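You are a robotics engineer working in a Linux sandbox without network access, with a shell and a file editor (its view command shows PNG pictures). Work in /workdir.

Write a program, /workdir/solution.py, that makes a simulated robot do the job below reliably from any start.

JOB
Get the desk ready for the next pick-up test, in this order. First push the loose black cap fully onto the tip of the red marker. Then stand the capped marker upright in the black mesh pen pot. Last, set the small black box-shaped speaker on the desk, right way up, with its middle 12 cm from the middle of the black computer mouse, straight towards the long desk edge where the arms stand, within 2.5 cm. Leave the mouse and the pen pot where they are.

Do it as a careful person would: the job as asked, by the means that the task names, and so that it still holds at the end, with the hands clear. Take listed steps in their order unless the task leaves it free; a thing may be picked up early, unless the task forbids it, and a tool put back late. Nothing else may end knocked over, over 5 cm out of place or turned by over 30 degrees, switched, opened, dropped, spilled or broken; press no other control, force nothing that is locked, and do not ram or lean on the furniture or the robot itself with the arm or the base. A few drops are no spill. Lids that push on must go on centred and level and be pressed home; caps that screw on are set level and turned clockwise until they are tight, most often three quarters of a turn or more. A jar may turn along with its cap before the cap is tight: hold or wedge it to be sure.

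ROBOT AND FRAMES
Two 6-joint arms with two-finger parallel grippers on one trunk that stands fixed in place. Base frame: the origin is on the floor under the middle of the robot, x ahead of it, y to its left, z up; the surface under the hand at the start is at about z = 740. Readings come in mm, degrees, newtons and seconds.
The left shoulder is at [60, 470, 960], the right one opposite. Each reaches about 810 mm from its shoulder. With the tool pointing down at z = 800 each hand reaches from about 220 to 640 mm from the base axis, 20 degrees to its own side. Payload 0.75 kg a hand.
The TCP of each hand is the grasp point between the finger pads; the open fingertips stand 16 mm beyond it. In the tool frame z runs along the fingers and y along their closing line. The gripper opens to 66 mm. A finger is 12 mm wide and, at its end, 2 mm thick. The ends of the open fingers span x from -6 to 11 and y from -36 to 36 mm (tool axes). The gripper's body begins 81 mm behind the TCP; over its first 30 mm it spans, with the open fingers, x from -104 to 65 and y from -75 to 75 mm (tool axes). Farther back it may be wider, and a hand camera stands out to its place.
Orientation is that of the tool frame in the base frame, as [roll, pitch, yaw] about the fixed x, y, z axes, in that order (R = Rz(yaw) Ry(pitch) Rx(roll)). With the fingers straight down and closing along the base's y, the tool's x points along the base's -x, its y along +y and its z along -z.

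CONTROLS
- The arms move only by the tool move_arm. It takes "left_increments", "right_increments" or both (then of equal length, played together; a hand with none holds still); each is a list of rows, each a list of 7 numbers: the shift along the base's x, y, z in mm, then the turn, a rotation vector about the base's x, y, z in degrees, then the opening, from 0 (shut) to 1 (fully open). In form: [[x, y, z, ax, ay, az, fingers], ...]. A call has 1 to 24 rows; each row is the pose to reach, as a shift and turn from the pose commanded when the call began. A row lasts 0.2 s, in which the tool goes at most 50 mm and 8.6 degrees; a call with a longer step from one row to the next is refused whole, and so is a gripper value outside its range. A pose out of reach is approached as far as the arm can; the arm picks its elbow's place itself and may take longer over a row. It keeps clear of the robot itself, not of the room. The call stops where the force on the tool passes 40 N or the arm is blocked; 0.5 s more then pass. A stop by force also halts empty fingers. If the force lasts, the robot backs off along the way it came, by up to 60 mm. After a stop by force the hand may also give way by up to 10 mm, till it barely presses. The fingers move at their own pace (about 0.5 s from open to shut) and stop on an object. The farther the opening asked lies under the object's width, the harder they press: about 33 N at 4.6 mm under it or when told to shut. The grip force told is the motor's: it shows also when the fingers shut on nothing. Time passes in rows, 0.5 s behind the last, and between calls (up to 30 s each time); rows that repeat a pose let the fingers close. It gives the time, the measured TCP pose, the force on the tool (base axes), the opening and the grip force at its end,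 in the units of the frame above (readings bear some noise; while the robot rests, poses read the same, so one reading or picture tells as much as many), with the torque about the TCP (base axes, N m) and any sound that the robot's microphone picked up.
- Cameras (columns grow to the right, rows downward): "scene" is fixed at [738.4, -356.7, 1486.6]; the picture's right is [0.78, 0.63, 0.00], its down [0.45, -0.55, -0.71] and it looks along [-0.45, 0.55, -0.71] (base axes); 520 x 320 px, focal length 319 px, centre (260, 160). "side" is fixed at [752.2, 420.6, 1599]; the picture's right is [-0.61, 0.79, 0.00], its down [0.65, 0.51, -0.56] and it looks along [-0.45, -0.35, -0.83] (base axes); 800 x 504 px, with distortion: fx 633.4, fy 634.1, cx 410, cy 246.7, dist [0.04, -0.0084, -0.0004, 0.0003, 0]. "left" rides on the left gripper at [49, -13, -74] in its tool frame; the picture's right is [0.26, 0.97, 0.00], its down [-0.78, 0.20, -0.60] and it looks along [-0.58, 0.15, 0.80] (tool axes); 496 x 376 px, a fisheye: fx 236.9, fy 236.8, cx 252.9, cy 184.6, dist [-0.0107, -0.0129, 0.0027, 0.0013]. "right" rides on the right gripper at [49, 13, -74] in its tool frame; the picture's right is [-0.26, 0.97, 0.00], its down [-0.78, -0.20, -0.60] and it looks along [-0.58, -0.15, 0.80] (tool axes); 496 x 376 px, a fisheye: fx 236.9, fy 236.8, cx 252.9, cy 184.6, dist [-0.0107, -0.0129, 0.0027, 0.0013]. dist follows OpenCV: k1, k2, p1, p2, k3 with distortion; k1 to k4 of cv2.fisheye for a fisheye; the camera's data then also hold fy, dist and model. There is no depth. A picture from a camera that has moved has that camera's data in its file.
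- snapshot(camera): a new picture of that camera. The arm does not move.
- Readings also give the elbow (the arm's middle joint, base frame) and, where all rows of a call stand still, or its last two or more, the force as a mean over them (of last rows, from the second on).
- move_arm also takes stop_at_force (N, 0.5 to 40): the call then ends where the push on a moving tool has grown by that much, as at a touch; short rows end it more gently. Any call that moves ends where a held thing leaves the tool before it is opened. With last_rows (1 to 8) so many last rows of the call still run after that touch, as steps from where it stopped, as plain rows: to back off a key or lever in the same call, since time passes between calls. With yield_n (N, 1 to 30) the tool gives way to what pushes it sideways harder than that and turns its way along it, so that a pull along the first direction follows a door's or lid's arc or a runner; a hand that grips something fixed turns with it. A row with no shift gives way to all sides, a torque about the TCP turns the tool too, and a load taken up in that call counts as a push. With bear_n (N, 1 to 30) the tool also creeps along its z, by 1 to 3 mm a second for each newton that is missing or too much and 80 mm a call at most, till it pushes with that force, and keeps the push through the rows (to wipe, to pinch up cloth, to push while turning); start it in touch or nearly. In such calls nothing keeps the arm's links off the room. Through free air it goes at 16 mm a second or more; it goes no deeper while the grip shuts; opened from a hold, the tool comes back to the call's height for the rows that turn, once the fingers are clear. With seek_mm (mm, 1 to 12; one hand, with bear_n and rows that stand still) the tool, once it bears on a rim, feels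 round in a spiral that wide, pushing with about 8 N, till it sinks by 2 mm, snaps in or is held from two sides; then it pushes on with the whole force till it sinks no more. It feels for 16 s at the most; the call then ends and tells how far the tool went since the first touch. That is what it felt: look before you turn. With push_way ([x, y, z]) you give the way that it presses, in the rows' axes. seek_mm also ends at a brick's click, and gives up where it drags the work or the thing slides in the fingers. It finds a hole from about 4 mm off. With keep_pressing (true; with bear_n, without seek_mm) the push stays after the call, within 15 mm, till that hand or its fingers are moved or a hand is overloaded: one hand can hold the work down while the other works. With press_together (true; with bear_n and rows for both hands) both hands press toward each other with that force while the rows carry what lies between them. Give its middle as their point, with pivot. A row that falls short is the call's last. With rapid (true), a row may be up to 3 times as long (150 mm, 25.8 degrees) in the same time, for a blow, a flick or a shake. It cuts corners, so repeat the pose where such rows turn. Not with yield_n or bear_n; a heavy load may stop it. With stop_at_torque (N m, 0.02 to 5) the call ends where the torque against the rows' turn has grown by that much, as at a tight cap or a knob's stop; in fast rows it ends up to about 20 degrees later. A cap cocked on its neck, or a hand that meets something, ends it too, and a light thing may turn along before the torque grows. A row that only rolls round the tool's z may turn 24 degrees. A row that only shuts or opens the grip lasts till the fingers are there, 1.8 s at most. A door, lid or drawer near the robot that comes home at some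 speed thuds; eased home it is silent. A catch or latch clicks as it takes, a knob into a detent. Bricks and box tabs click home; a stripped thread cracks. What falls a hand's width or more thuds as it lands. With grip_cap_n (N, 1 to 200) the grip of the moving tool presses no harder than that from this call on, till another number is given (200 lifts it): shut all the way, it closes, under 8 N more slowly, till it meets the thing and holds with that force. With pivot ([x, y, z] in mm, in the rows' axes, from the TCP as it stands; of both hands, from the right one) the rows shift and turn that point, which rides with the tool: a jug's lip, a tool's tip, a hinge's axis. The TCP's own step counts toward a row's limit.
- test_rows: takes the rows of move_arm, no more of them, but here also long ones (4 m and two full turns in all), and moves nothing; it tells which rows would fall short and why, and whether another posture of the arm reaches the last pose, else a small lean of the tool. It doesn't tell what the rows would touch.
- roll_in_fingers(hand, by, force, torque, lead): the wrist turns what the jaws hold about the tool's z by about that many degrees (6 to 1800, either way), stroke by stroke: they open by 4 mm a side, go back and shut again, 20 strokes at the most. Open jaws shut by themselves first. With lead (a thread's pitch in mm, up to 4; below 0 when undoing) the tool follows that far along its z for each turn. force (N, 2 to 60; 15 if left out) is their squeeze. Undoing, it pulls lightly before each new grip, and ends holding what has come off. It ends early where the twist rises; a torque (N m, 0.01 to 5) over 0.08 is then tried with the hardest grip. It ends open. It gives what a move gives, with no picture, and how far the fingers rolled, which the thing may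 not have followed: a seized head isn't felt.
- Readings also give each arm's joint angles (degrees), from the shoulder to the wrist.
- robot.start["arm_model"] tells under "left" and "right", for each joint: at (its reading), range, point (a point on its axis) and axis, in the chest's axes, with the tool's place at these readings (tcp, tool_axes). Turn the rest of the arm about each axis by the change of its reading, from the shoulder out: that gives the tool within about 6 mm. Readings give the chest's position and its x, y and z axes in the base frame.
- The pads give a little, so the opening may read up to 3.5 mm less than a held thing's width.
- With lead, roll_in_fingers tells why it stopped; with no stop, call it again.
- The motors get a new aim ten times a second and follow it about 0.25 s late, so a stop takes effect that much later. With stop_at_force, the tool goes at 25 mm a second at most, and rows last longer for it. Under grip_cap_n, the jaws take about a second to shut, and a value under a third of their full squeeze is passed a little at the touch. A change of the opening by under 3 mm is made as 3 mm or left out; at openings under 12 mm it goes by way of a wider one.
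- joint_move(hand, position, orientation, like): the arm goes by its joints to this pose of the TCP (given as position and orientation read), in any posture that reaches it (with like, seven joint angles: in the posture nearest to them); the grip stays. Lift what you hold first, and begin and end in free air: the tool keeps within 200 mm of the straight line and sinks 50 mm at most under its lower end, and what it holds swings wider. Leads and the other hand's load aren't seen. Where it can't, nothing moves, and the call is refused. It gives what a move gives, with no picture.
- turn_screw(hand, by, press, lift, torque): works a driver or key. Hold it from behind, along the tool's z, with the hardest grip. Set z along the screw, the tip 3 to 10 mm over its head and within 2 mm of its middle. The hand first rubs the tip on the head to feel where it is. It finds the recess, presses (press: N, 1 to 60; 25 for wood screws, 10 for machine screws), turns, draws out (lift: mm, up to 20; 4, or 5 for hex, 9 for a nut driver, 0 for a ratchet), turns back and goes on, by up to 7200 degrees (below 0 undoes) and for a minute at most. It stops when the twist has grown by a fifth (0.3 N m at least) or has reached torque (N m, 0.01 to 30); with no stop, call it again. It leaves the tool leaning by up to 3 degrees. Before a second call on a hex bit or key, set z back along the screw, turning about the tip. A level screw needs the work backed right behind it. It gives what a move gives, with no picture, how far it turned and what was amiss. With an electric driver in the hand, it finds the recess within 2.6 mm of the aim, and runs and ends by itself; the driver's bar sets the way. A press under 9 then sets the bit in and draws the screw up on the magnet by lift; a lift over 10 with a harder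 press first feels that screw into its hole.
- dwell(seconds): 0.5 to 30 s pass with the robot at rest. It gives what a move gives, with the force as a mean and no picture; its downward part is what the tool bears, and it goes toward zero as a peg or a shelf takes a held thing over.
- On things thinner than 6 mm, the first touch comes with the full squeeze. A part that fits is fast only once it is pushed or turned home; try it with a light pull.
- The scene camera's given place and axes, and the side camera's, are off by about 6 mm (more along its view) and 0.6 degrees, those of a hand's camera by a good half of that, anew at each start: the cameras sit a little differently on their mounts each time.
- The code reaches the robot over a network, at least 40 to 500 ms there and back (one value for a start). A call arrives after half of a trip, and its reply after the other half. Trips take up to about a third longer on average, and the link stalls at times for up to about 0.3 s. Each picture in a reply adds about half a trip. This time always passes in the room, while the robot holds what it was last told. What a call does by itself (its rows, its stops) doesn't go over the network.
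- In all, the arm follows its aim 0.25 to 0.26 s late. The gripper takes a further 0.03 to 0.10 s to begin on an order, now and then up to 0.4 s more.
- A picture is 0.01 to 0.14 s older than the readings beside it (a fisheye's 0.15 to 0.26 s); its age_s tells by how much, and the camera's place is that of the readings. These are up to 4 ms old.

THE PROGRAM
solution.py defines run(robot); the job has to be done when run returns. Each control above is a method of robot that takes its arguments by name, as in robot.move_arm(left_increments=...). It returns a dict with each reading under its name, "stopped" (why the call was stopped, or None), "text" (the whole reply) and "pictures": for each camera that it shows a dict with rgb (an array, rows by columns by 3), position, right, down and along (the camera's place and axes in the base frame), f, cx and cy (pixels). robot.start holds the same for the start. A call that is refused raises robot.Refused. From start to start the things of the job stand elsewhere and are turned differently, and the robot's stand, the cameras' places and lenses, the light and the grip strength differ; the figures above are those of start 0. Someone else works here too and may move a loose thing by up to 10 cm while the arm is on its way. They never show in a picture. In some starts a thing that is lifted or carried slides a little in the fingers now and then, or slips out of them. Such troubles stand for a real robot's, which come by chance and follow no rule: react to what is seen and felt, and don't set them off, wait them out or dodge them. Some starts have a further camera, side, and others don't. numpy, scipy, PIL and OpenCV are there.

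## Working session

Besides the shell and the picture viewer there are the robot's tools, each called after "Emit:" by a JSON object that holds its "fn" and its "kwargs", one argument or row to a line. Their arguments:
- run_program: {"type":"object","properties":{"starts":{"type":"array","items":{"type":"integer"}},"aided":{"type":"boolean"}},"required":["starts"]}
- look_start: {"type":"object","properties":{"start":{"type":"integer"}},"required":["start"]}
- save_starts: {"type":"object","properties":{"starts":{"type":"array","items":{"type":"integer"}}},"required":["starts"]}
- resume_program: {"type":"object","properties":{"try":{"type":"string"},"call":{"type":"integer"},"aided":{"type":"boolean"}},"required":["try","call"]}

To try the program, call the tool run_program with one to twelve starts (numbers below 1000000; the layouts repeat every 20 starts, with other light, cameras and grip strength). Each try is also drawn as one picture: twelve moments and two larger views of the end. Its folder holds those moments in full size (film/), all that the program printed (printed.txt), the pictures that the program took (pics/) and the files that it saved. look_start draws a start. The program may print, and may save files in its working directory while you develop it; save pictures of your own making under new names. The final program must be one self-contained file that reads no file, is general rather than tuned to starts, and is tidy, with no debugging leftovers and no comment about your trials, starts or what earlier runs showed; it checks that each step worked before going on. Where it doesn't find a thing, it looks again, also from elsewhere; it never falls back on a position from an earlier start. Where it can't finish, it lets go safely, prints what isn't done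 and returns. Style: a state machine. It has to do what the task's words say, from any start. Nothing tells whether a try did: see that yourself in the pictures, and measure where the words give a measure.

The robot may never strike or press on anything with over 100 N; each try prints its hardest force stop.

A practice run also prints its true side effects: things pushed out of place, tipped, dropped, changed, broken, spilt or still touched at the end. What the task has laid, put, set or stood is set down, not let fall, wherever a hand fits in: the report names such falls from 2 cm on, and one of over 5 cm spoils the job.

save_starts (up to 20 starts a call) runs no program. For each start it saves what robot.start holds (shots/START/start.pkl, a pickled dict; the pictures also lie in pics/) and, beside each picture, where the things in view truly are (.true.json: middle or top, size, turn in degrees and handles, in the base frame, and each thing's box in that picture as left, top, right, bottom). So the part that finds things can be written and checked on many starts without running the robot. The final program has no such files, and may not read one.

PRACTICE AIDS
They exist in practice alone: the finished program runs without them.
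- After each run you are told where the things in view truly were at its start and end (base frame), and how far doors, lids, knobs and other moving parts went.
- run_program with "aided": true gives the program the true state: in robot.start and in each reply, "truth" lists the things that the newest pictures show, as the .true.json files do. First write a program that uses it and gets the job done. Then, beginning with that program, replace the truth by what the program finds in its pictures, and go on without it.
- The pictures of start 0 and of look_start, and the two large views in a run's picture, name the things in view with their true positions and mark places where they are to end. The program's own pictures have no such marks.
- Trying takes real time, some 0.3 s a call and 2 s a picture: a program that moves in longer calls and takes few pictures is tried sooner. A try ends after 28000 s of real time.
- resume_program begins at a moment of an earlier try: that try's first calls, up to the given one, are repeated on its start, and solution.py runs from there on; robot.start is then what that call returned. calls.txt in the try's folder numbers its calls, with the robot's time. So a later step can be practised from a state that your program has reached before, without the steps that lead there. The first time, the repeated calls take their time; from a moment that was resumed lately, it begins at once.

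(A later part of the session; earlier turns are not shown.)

Emit:
{"fn": "run_program", "kwargs": {
  "starts": [10,5],
  "aided": true
}}

```text
start 10: the program ran to its end; ended at 671 s after 375 calls; force stops 0; side effects: red marker is still touched; red marker/cap is still touched; picture: runs/029_start10/film.png
truly, at the start (base frame, mm): red marker middle [413.0, -50.0, 746.0], turned -90.0 degrees; pen pot middle [330.0, 43.0, 789.0], turned -43.0 degrees; small speaker middle [571.0, 5.0, 750.0], turned -35.0 degrees; desk top [595.0, -400.0, 740.0], turned -90.0 degrees; computer mouse middle [429.0, -190.0, 760.0], turned -89.0 degrees; menu mouse button middle [459.0, -202.0, 762.0], turned to -0.0 degrees (shut 0.0, open 2.0); scroll wheel middle [460.0, -189.0, 761.0], turned to -0.0 degrees (shut 0.0, open 360.0); main mouse button middle [455.0, -177.0, 763.0], turned to -0.0 degrees (shut 0.0, open 2.0); red marker cap middle [500.0, -70.0, 765.0], turned -90.0 degrees; small usb plug middle [592.0, -412.0, 772.0], turned -2.0 degrees; mouse mat middle [520.0, 270.0, 742.0], turned -87.0 degrees; round power plug middle [645.0, -434.0, 774.0], turned -2.0 degrees; usb cable middle [665.0, -285.0, 747.0]; board power socket middle [645.0, -450.0, 774.0], slid to 0.0 (shut 0.0, open 0.0); green circuit board middle [626.0, -493.0, 769.0], turned -92.0 degrees; second board lead middle [629.0, -574.0, 812.0]
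truly, at the end (base frame, mm): red marker middle [453.0, 31.0, 809.0], turned -39.0 degrees; pen pot middle [330.0, 43.0, 789.0], turned -43.0 degrees; small speaker middle [571.0, 5.0, 750.0], turned -35.0 degrees; desk top [595.0, -400.0, 740.0], turned -90.0 degrees; computer mouse middle [429.0, -190.0, 760.0], turned -89.0 degrees; red marker cap middle [514.0, 70.0, 847.0], turned -48.0 degrees; main mouse button middle [455.0, -177.0, 763.0], turned to -0.0 degrees (shut 0.0, open 2.0); scroll wheel middle [460.0, -189.0, 761.0], turned to -0.0 degrees (shut 0.0, open 360.0); mouse mat middle [520.0, 270.0, 742.0], turned -87.0 degrees; menu mouse button middle [459.0, -202.0, 762.0], turned to -0.0 degrees (shut 0.0, open 2.0); menu key middle [822.0, 84.0, 760.0], slid to -0.0 (shut 0.0, open 2.0); fn key middle [821.0, 103.0, 760.0], slid to -0.0 (shut 0.0, open 2.0); alt key middle [822.0, 65.0, 760.0], slid to -0.0 (shut 0.0, open 2.0); ctrl key middle [821.0, 125.0, 760.0], slid to -0.0 (shut 0.0, open 2.0); space key middle [823.0, 1.0, 760.0], slid to -0.0 (shut 0.0, open 2.0); laptop middle [827.0, -6.0, 750.0], turned -89.0 degrees
truly, parts that move: menu mouse button turns from 0 (shut) to 2 (open) degrees: -0 at the start, -0 to -0 on the way, -0 at the end; scroll wheel turns from 0 (shut) to 360 (open) degrees: -0 at the start, -0 to -0 on the way, -0 at the end; main mouse button turns from 0 (shut) to 2 (open) degrees: -0 at the start, -0 to -0 on the way, -0 at the end; board power socket slides from 0 (shut) to 0 (open) mm: 0 at the start, 0 to 0 on the way, 0 at the end; back arrow key slides from 0 (shut) to 2 (open) mm: -0 at the start, -0 to -0 on the way, -0 at the end; down arrow key slides from 0 (shut) to 2 (open) mm: -0 at the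 start, -0 to -0 on the way, -0 at the end; second alt key slides from 0 (shut) to 2 (open) mm: -0 at the start, -0 to -0 on the way, -0 at the end; second ctrl key slides from 0 (shut) to 2 (open) mm: -0 at the start, -0 to -0 on the way, -0 at the end
cap_marker: the hand cameras do not show both the cap and the marker
F100: -0.7,1.3 -1.7,1.4 -0.8,0.4 -0.5,0.2 | [ 0.   0.5 -3.6]
L100: -0.2,-1.6 0.3,-0.6 -1.0,-1.4 0.2,1.6 | [0.3 0.3 0.5]
F1: -2.9,-1.8 | [ 0.8  0.5 -1.1]
L7: -1.9,1.5 -0.0,-2.0 -0.5,-1.7 -0.2,0.3 | [-0.4  0.7  0.1]
F2: -1.1,1.5 -3.2,-3.3 | [ 0.2 -0.7 -4.1]
L1: 0.1,0.2 | [0.4 4.6 1.6]
F100: 1.2,3.8 0.3,4.0 0.2,3.4 -0.3,3.1 | [-0.9  1.  -4.2]
L2: -1.2,-0.7 0.5,-0.1 | [-0.3 -0.2  0.2]
F6: -0.9,1.8 -1.1,-1.2 -0.8,-0.9 1.1,-0.4 | [ 0.  -0.2  0.1]
L1: 0.4,-0.1 | [-0.3 -0.4  0.5]
F4: -0.1,-1.7 0.6,-2.5 0.7,-0.1 0.1,0.4 | [ 0.   0.1 -0.2]
L2: -0.0,-1.2 -1.3,1.2 | [-0.3 -0.3 -0.5]
F1: -0.8,-0.0 | [-0.1  0.2  0.1]
L1: -0.2,0.3 | [ 0.  -0.  -0.5]
done

start 5: the program ran to its end; ended at 916 s after 391 calls; force stops 2, the hardest at 40 N; side effects: none; picture: runs/029_start5/film.png
truly, at the start (base frame, mm): red marker middle [413.0, -50.0, 746.0], turned -90.0 degrees; pen pot middle [375.0, 90.0, 789.0], turned -26.0 degrees; small speaker middle [578.0, 1.0, 750.0], turned -27.0 degrees; desk top [595.0, -400.0, 740.0], turned -90.0 degrees; computer mouse middle [640.0, -104.0, 760.0], turned -89.0 degrees; red marker cap middle [500.0, -70.0, 765.0], turned -90.0 degrees; mouse mat middle [520.0, 270.0, 742.0], turned -87.0 degrees
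truly, at the end (base frame, mm): red marker middle [366.0, 7.0, 746.0], turned -90.0 degrees; pen pot middle [375.0, 90.0, 789.0], turned -26.0 degrees; small speaker middle [578.0, 1.0, 750.0], turned -27.0 degrees; desk top [595.0, -400.0, 740.0], turned -90.0 degrees; computer mouse middle [640.0, -104.0, 760.0], turned -89.0 degrees; mouse mat middle [520.0, 270.0, 742.0], turned -87.0 degrees; small usb plug middle [592.0, -412.0, 772.0], turned -2.0 degrees; board usb socket middle [591.0, -449.0, 772.0], slid to 0.0 (shut 0.0, open 0.0); first signal lead middle [534.0, -620.0, 779.0]; first lead plug middle [506.0, -626.0, 756.0], turned -70.0 degrees; eighth lead plug middle [618.0, -500.0, 785.0], turned -92.0 degrees; wide tape strip middle [550.0, -576.0, 740.0], turned -90.0 degrees; seventh lead plug middle [626.0, -489.0, 785.0], turned -92.0 degrees; small chip middle [519.0, -626.0, 751.0], turned -70.0 degrees; second signal lead middle [535.0, -653.0, 789.0]; green circuit board middle [626.0, -493.0, 769.0], turned -92.0 degrees
truly, parts that move: main mouse button turns from 0 (shut) to 2 (open) degrees: -0 at the start, -0 to -0 on the way, -0 at the end; menu mouse button turns from 0 (shut) to 2 (open) degrees: -0 at the start, -0 to -0 on the way, -0 at the end; scroll wheel turns from 0 (shut) to 360 (open) degrees: -0 at the start, -0 to -0 on the way, -0 at the end; board usb socket slides from 0 (shut) to 0 (open) mm: 0 at the start, 0 to 0 on the way, 0 at the end; second alt key slides from 0 (shut) to 2 (open) mm: -0 at the start, -0 to -0 on the way, -0 at the end; second ctrl key slides from 0 (shut) to 2 (open) mm: -0 at the start, -0 to -0 on the way, -0 at the end; space key slides from 0 (shut) to 2 (open) mm: -0 at the start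, -0 to -0 on the way, -0 at the end; board power socket slides from 0 (shut) to 0 (open) mm: 0 at the start, 0 to 0 on the way, 0 at the end
fetch_parts: moved meanwhile: marker
fetch_parts: stopped in row 4 (right hand): the force on the tool passed its limit at 40 N (the readings are from after the stop); the commanded pose is now the measured one
fetch_parts: stopped in row 4 (right hand): the force on the tool passed its limit at 40 N (the readings are from after the stop); the commanded pose is now the measured one
fetch_parts: the hand cannot get at the marker
fetch_parts: the hand cannot get at the marker
fetch_parts: the hand cannot get at the marker
fetch_parts: the hand cannot get at the marker
fetch_parts: the hand cannot get at the marker
fetch_parts: the hand cannot get at the marker
fetch_parts: the hand cannot get at the marker
fetch_parts: the hand cannot get at the marker
fetch_parts: the hand cannot get at the marker
fetch_parts: the hand cannot get at the marker
fetch_parts: the hand cannot get at the marker
Not done: capping the marker; standing the marker in the pot; setting the speaker down before the mouse
392 calls, picks [] pecks 0
```

```bash
cd /workdir; cat mk.sh; wc -l src/*; cat src/a_head.py src/b_shapes.py src/c_vision.py
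```

```text
#!/bin/bash
# mk.sh [final]
cd /workdir; cat src/[a-z]_*.py > solution.py; [ "$1" = final ] || cat v/trace.py >> solution.py; python3 -c "import ast;ast.parse(open('solution.py').read())"
   70 src/a_head.py
  177 src/b_shapes.py
  198 src/c_vision.py
  356 src/d_arm.py
  166 src/e_eyes.py
  199 src/f_plan.py
  157 src/g_join.py
  366 src/h_job.py
 1689 total
"""Cap the red marker, stand it in the pen pot and set the speaker down before the mouse.

Lengths are in mm, angles in degrees and forces in N, in the base frame unless said otherwise.
"""
from dataclasses import dataclass, field, replace

import cv2
import numpy as np
from scipy.ndimage import map_coordinates
from scipy.optimize import least_squares
from scipy.spatial.transform import Rotation

DESK = 740.0
WORK_AREA = np.array([[200.0, -400.0], [800.0, 460.0]])
X, Y, Z = np.eye(3)


# ---------------------------------------------------------------- geometry

def norm(v):
    return np.linalg.norm(v, axis=-1)


def unit(v):
    v = np.asarray(v, float)
    return v / (norm(v)[..., None] + 1e-12)


def dot(a, b):
    return (a * b).sum(-1)


def turn(vector):
    """Rotation matrices of rotation vectors."""
    vector = np.asarray(vector, float)
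    matrices = Rotation.from_rotvec(vector.reshape(-1, 3), degrees=True).as_matrix()
    return matrices.reshape(vector.shape + (3,))


def about(axis, angle):
    return turn(np.asarray(angle, float)[..., None] * axis)


def turn_vector(matrix):
    return Rotation.from_matrix(matrix).as_rotvec(degrees=True)


def apply(matrix, vector):
    return (matrix @ np.asarray(vector, float)[..., None])[..., 0]


def inverse(matrix):
    return np.swapaxes(matrix, -1, -2)


def frame(x, y):
    """Axes with the given x and with y as near to the given one as it can be."""
    x, y = np.broadcast_arrays(unit(x), y)
    y = unit(y - x * dot(x, y)[..., None])
    return np.stack([x, y, np.cross(x, y)], -1)


def grid(*ranges):
    return np.stack(np.meshgrid(*ranges, indexing='ij'), -1).reshape(-1, len(ranges)).astype(float)


def wrap(angle, period=360):
    return (angle + period / 2) % period - period / 2


# ---------------------------------------------------------------- shapes
# An outline is what an eye sees of a shape's rim: points, outward normals and the colour inside.

BLACK, RED = 0, 1
MARKER_LENGTH, CAP_LENGTH, CAP_DEPTH = 126.0, 50.0, 38.0
POT_RADIUS, POT_HEIGHT = 40.0, 98.0


def ring(radius, count=24):
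    angles = np.linspace(0, 2 * np.pi, count, endpoint=False)
    return radius * np.stack([np.cos(angles), np.sin(angles)], -1)


def disc_x(x, radius):
    return np.insert(ring(radius), 0, x, axis=1)


def disc_z(z, radius):
    return np.insert(ring(radius, 36), 2, z, axis=1)


def hull_outline(corners, eye, count, colour=BLACK):
    """Outline of a convex body."""
    middle = corners.mean(0)
    axes = frame(middle - eye, [0.31, 0.83, 0.47])
    seen = (corners - eye) @ axes
    flat = 100 * seen[:, 1:] / seen[:, :1]
    order = cv2.convexHull(flat.astype(np.float32), returnPoints=False)[:, 0]
    order = np.append(order, order[0])
    lengths = np.append(0, np.cumsum(norm(np.diff(flat[order], axis=0))))
    along = (np.arange(count) + 0.5) * lengths[-1] / count
    side = np.searchsorted(lengths, along) - 1
    tangents = corners[order[side + 1]] - corners[order[side]]
    points = corners[order[side]] + tangents * ((along - lengths[side]) / np.diff(lengths)[side])[:, None]
    normals = unit(np.cross(tangents, points - eye))
    return points, normals * np.sign(dot(normals, points - middle))[:, None], np.full(count, colour)


def joined(*outlines):
    return tuple(np.concatenate(part) for part in zip(*outlines))


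def only(outline, keep):
    return tuple(part[keep(outline[0])] for part in outline)


def marker_outline(eye):
    """The red parts of the marker; its tip is at the origin and points along x."""
    across = unit(np.cross(X, eye))
    facing = np.cross(across, X)
    back = np.r_[3:37:3, 41:57:3, 91:121:3].astype(float)
    radius = np.interp(back, [0, 9, 10, 19, 37.9, 38, 88, 121], [0.7, 2.0, 2.4, 4.2, 4.7, 6, 6, 4.8])
    parts = [(-back[:, None] * X + side * radius[:, None] * across, np.tile(side * across, (len(back), 1)))
             for side in (-1, 1)]
    angles = np.radians([55, 72, 90, 108, 125])[:, None]
    for x, size, outward in ((0, 0.5, 1), (-58, 6, -1), (-87.5, 6, 1), (-121.5, 4.8, -1)):
        points = x * X + size * (np.cos(angles) * across + np.sin(angles) * facing)
        parts.append((points, np.tile(outward * X, (len(points), 1))))
    points, normals = joined(*parts)
    return points, normals, np.full(len(points), RED)


CAP_CORNERS = np.vstack([disc_x(0, 6.5), disc_x(-47, 6.5), disc_x(-CAP_LENGTH, 4.8)])


def cap_outline(eye):
    """The cap; its mouth is at the origin and opens along x, and its closed end bears a red disc."""
    points, normals, colours = hull_outline(CAP_CORNERS, eye, 56)
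    if unit(eye + CAP_LENGTH * X)[0] < -0.3 and norm(eye) < 400:
        colours[points[:, 0] < 0.3 - CAP_LENGTH] = RED
    return points, normals, colours


def capped_outline(eye):
    """The marker with the cap on, in the marker's axes."""
    points, normals, colours = cap_outline((eye + CAP_DEPTH * X) * [-1, -1, 1])
    cap = points * [-1, -1, 1] - CAP_DEPTH * X, normals * [-1, -1, 1], colours
    return joined(only(marker_outline(eye), lambda p: p[:, 0] < -CAP_DEPTH),
                  only(cap, lambda p: p[:, 0] > 2 - CAP_DEPTH))


def mouse_corners():
    sections = [(-53, 6, 10), (-48, 17, 19), (-38, 26, 29), (-22, 31, 37), (-5, 31, 39), (15, 30, 36),
                (35, 28, 29), (47, 23, 22), (53, 14, 17)]
    arch = [(1, 0.05), (1, 0.35), (0.85, 0.68), (0.5, 0.92), (0.15, 1)]
    return np.array([(x, side * width * a, height * b)
                     for x, width, height in sections for a, b in arch for side in (-1, 1)])


MOUSE_CORNERS = mouse_corners()
SPEAKER_CORNERS = grid([-22.5, 22.5], [-17, 17], [0, 19])


def mouse_outline(eye):
    return hull_outline(MOUSE_CORNERS, eye, 60)


def speaker_outline(eye):
    return hull_outline(SPEAKER_CORNERS, eye, 48)


def pot_outline(eye):
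    return joined(hull_outline(np.vstack([disc_z(0, 39.5), disc_z(4, 39.5)]), eye, 44),
                  hull_outline(disc_z(POT_HEIGHT - 1.5, POT_RADIUS), eye, 36))


def finger_outline(eye):
    """The edges of the fully open fingers, in the tool's axes."""
    edges = [((7.4, 34, 16.8), (15.5, 50, -22), 16, X), ((7.4, 32.7, 16.8), (-2.3, 32.7, 16.8), 5, Z),
             ((-2.3, 32.7, 16.8), (-18.9, 37, -35), 14, -X)]
    parts = []
    for mirror in ([1, 1, 1], [1, -1, 1]):
        for start, end, count, outward in edges:
            points = np.linspace(start, end, count + 2)[1:-1] * mirror
            normals = unit(np.cross(points[-1] - points[0], points - eye))
            parts.append((points, normals * np.sign(normals @ outward)[:, None], np.full(count, BLACK)))
    return joined(*parts)


@dataclass(frozen=True, eq=False)
class Shape:
    """A thing in one way of resting on the desk."""
    name: str
    outline: object
    size: tuple                 # length along its heading, width, height
    rounding: float             # of its corners, seen from above
    period: float               # it looks the same after this turn; 0 if it is round
    least: float                # score that a sighting needs
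    probe: tuple                # a point on it that has the colour below
    colour: int = BLACK
    origin: tuple = (0, 0, 0)   # of its outline, from the desk under its middle
    axes: np.ndarray = field(default_factory=lambda: np.eye(3))

    def pose(self, base, heading):
        rest = about(Z, heading)
        return rest @ self.axes, base + apply(rest, self.origin)


MARKER = Shape('marker', marker_outline, (126, 12, 12), 6, 360, 0.38, (20, 0, 6), RED, (63, 0, 6))
CAPPED = Shape('marker', capped_outline, (138, 13, 13), 6, 360, 0.38, (-45, 0, 6), RED, (57, 0, 6))
CAP = Shape('cap', cap_outline, (14, 14, 50), 7, 0, 0.42, (0, 0, 20), axes=frame(-Z, Y))
FALLEN_CAP = Shape('cap', cap_outline, (50, 14, 14), 6, 360, 0.5, (0, 0, 6), origin=(25, 0, 6.5))
MOUSE = Shape('mouse', mouse_outline, (106, 62, 39), 22, 360, 0.46, (0, 24, 10))
SPEAKER = Shape('speaker', speaker_outline, (46, 35, 20), 2, 180, 0.42, (19, 13, 15))
POT = Shape('pot', pot_outline, (80, 80, POT_HEIGHT), 40, 0, 0.27, (0, 0, 3))
FULL_POT = replace(POT, size=(90, 90, 142), rounding=45)


@dataclass(eq=False)
class Thing:
    """A shape at a place on the desk, with its score and the camera's skew where it was seen."""
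    shape: Shape
    base: np.ndarray
    heading: float
    score: float = 1.0
    skew: np.ndarray = field(default_factory=lambda: np.zeros(3))

    @property
    def xy(self):
        return self.base[:2]

    def pose(self):
        return self.shape.pose(self.base, self.heading)

    def near(self, other, distance, angle):
        return (self.shape is other.shape and norm(self.xy - other.xy) < distance
                and abs(wrap(self.heading - other.heading, self.shape.period or 1)) < angle)

    def distance(self, points):
        """From points to the upright prism that holds the thing."""
        size, rounding = np.array(self.shape.size), self.shape.rounding
        local = (points - np.append(self.xy, DESK)) @ about(Z, self.heading)
        beside = norm(np.maximum(abs(local[..., :2]) - size[:2] / 2 + rounding, 0)) - rounding
        above = local[..., 2] - size[2]
        return np.hypot(np.maximum(beside, 0), np.maximum(above, 0)) + np.minimum(np.maximum(beside, above), 0)


# ---------------------------------------------------------------- vision

def camera_pose(picture):
    return frame(picture['right'], np.array(picture['down'], float)), np.array(picture['position'], float)


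class View:
    """One picture, as maps of what is black, what is red and what the robot does not hide.

    The camera may truly be turned about `pivot`; `skew` is the best guess of that turn.
    """

    def __init__(self, picture, axes, eye, pivot=None, skew=np.zeros(3), doubt=0.0):
        self.axes, self.eye = axes, eye
        self.focal = np.array([picture['f'], picture.get('fy', picture['f'])], float)
        self.centre = np.array([picture['cx'], picture['cy']], float)
        self.fisheye = picture.get('model') == 'fisheye'
        self.dist = np.array(picture.get('dist', np.zeros(5)), float)
        self.pivot = self.eye if pivot is None else pivot
        self.skew, self.doubt = skew, doubt
        rgb = cv2.GaussianBlur(np.asarray(picture['rgb'], np.float32), (0, 0), 0.6)
        red, green, blue = np.moveaxis(rgb, -1, 0)
        value = rgb.max(-1)
        redness = (red - np.maximum(green, blue)) / (red + green + 25)
        wood = (red > 1.12 * blue) & (redness < 0.22) & (value > 0.55 * np.percentile(value, 97))
        bright, tint = (np.median(value[wood]), np.median(redness[wood])) if wood.sum() > 500 else (190.0, 0.08)
        self.maps = [np.clip((0.72 - value / bright) / 0.42, 0, 1), np.clip((redness - tint - 0.07) / 0.28, 0, 1)]
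        self.open = np.zeros(value.shape, np.float32)
        self.open[1:-1, 1:-1] = 1
        if self.fisheye:
            rows, columns = np.indices(value.shape)
            self.open[np.hypot(columns - self.centre[0], rows - self.centre[1]) > 1.03 * self.focal[0]] = 0

    def project(self, points):
        v = (points - self.eye) @ self.axes
        k = self.dist
        if self.fisheye:
            radius = np.hypot(v[..., 0], v[..., 1]) + 1e-9
            angle = np.arctan2(radius, v[..., 2])
            a = np.minimum(angle, 1.4) ** 2
            flat = v[..., :2] * (angle * (1 + a * (k[0] + a * (k[1] + a * (k[2] + a * k[3])))) / radius)[..., None]
        else:
            x, y = np.moveaxis(v[..., :2] / np.maximum(v[..., 2:], 1), -1, 0)
            r = np.minimum(x * x + y * y, 2)
            gain = 1 + r * (k[0] + r * (k[1] + r * k[4]))
            flat = np.stack([x * gain + 2 * k[2] * x * y + k[3] * (r + 2 * x * x),
                             y * gain + k[2] * (r + 2 * y * y) + 2 * k[3] * x * y], -1)
        return flat * self.focal + self.centre

    def unskew(self, axes, origin, skew):
        """Where a true pose appears to be, if the camera is truly turned by `skew`."""
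        back = turn(-skew)
        return back @ axes, self.pivot + apply(back, origin - self.pivot)

    def hide(self, centres, radii):
        """Mark what lies behind these spheres as not seen."""
        depths = (centres - self.eye) @ self.axes[:, 2]
        ranges = norm(centres - self.eye)
        for pixel, radius, depth, far in zip(self.project(centres), radii, depths, ranges):
            if depth > 0.3 * far and far > 1.5 * radius:
                size = self.focal[0] * radius / (far if self.fisheye else depth)
                cv2.circle(self.open, (int(pixel[0]), int(pixel[1])), int(size + 1.5), 0, -1)

    @staticmethod
    def read(image, pixels):
        return map_coordinates(image, [pixels[..., 1], pixels[..., 0]], order=1)

    def colour_at(self, colours, pixels):
        """Each outline point's own colour; the points run along the second last axis of `pixels`."""
        values = np.zeros(pixels.shape[:-1])
        for colour in np.unique(colours):
            values[..., colours == colour] = self.read(self.maps[colour], pixels[..., colours == colour, :])
        return values

    def across(self, points, normals):
        """Pixels of outline points, the outward way in the picture, and the pixels per mm."""
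        pixels = self.project(points)
        return pixels, unit(self.project(points + 0.1 * normals) - pixels), self.focal[0] / norm(points - self.eye)

    def match(self, points, normals, colours, band):
        """How well outlines part the colour within them from its lack without: 1 at best."""
        pixels, outward, scale = self.across(points, normals)
        step = outward * np.maximum(band * scale, 1.0)[..., None]
        inner, outer = pixels - 0.8 * step, pixels + 1.3 * step
        seen = self.read(self.open, inner) * self.read(self.open, outer)
        contrast = self.colour_at(colours, inner) - self.colour_at(colours, outer)
        return (seen * contrast).sum(-1) / np.maximum(seen.sum(-1), 0.7 * len(colours))

    def edges(self, points, normals, colours, reach):
        """For outline points: pixel, outward way, how far out the colour's edge lies, and its strength."""
        pixels, outward, scale = self.across(points, normals)
        reach = max(2.0, reach * np.median(scale))
        steps = np.arange(-int(reach) - 3, int(reach) + 3.1, 0.5)
        lines = pixels + steps[:, None, None] * outward
        fall = -np.gradient(self.colour_at(colours, lines), axis=0) * (self.read(self.open, lines) > 0.9)
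        smooth = cv2.GaussianBlur(fall, (1, 9), 0, sigmaY=1.5)
        best = np.argmax(smooth * np.exp(-0.7 * (steps[:, None] / reach) ** 2), axis=0)
        near = np.maximum(fall, 0) * (abs(steps[:, None] - steps[best]) < 2.1)
        strength = near.sum(0)
        offset = (near * steps[:, None]).sum(0) / (strength + 1e-9)
        usable = self.read(self.open, pixels) * self.read(self.open, pixels + offset[:, None] * outward)
        return pixels, outward, offset, np.clip((strength - 0.2) / 0.4, 0, 1) * (usable > 0.9)


def placed(view, outline, axes, origin):
    """An outline in the base frame; of many poses, the rim that the middle one shows is used for all."""
    middle = axes.size // 18
    points, normals, colours = outline((view.eye - origin.reshape(-1, 3)[middle]) @ axes.reshape(-1, 3, 3)[middle])
    return points @ inverse(axes) + origin[..., None, :], normals @ inverse(axes), colours


@dataclass
class Sight:
    """An outline in a view, with the function that turns parameters into its axes and origin."""
    view: View
    outline: object
    pose: object

    def score(self, values, band=1.8):
        return self.view.match(*placed(self.view, self.outline, *self.pose(values)), band)


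def search(sights, prior, spread, count=1200):
    """The parameters that fit best, of many drawn ever more narrowly from their covariance."""
    random, root = np.random.default_rng(0), np.linalg.cholesky(spread)
    best = np.zeros(len(prior))
    for width in (1.4, 0.7, 0.3):
        draws = best + width * random.normal(size=(count, len(prior)))
        draws[count // 2] = best
        scores = sum(sight.score(prior + draws @ root.T, 1.5 + width) for sight in sights)
        best = draws[np.argmax(scores - 0.002 * dot(draws, draws))]
    return prior + root @ best


def fit(sights, prior, spread, first=None, reaches=(6, 4, 3, 2, 1.5, 1.5)):
    """Adjust parameters till the outlines lie on the pictures' edges; gives them and their covariance."""
    count, extra = len(prior), len(sights)
    values = np.array(prior if first is None else first, float)
    stiffness = 4 * np.eye(count + extra)
    stiffness[:count, :count] = np.linalg.inv(spread)
    nudges = 0.01 * np.vstack([np.zeros(count), np.eye(count)])
    for reach in reaches:
        parts = []
        for sight, blur in zip(sights, np.eye(extra)):
            points, normals, colours = placed(sight.view, sight.outline, *sight.pose(values + nudges))
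            pixels, outward, offset, weight = sight.view.edges(points[0], normals[0], colours, reach)
            slopes = dot(sight.view.project(points[1:]) - pixels, outward).T / 0.01
            parts.append((np.hstack([slopes, np.tile(blur, (len(slopes), 1))]), offset, weight))
        slopes, offset, weight = joined(*parts)
        pull = stiffness @ np.append(prior - values, np.zeros(extra))
        step = np.zeros(count + extra)
        for softness in (2 * reach, reach, 0.7 * reach, 0.7 * reach):
            trust = 0.7 * weight / (1 + ((offset - slopes @ step) / softness) ** 2) ** 2
            normal = slopes.T @ (slopes * trust[:, None]) + stiffness
            step = np.linalg.solve(normal, slopes.T @ (trust * offset) + pull)
        values += step[:count]
    return values, np.linalg.inv(normal)[:count, :count]


def refine(view, thing, within=None):
    """Fit a thing's place, heading and height, and the camera's skew, to one view.

    With `within`, the thing is known to be about that near to the given place, and is searched for there.
    """
    shape = thing.shape
    sight = Sight(view, shape.outline, lambda v: view.unskew(*shape.pose(v[..., :3], v[..., 3]), v[..., 4:]))
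    doubt = np.array([within or 80, within or 80, 1.1 * view.doubt, 6 if within else 30, *[view.doubt] * 3]) + 0.01
    prior = np.r_[thing.xy, DESK, thing.heading, view.skew], np.diag(doubt ** 2)
    values, _ = fit([sight], *prior, search([sight], *prior) if within else None)
    return Thing(shape, values[:3], values[3] if shape.period else 0.0, float(sight.score(values)), values[4:])


def find(view, shape, area=WORK_AREA, count=3):
    """The places within an area where a shape fits one view best, the best first."""
    spots = grid(*[np.arange(low, high, 5) for low, high in area.T], [DESK])
    tiles = (spots[:, :2] - area[0]) // 100 @ [1, 100]
    colour = view.maps[shape.colour] * view.open
    trials = []
    for heading in np.arange(0, shape.period or 1, 10 if shape.size[0] > 120 else 15):
        probes = view.unskew(np.eye(3), spots + about(Z, heading) @ shape.probe, view.skew)[1]
        likely = view.read(colour, view.project(probes)) > 0.4
        for tile in np.unique(tiles[likely]):
            bases = spots[likely & (tiles == tile)]
            poses = view.unskew(*shape.pose(bases, np.full(len(bases), heading)), view.skew)
            points, normals, colours = placed(view, shape.outline, *poses)
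            scores = view.match(points[:, ::2], normals[:, ::2], colours[::2], 3.5)
            trials += [Thing(shape, bases[k], heading, scores[k]) for k in np.argsort(-scores)[:3]]
    seeds = []
    for trial in best_first(trials):
        if trial.score > 0.15 and len(seeds) < count and not any(trial.near(seed, 20, 50) for seed in seeds):
            seeds.append(trial)
    return best_first(refine(view, seed) for seed in seeds)


def best_first(things):
    return sorted(things, key=lambda thing: -thing.score)
```

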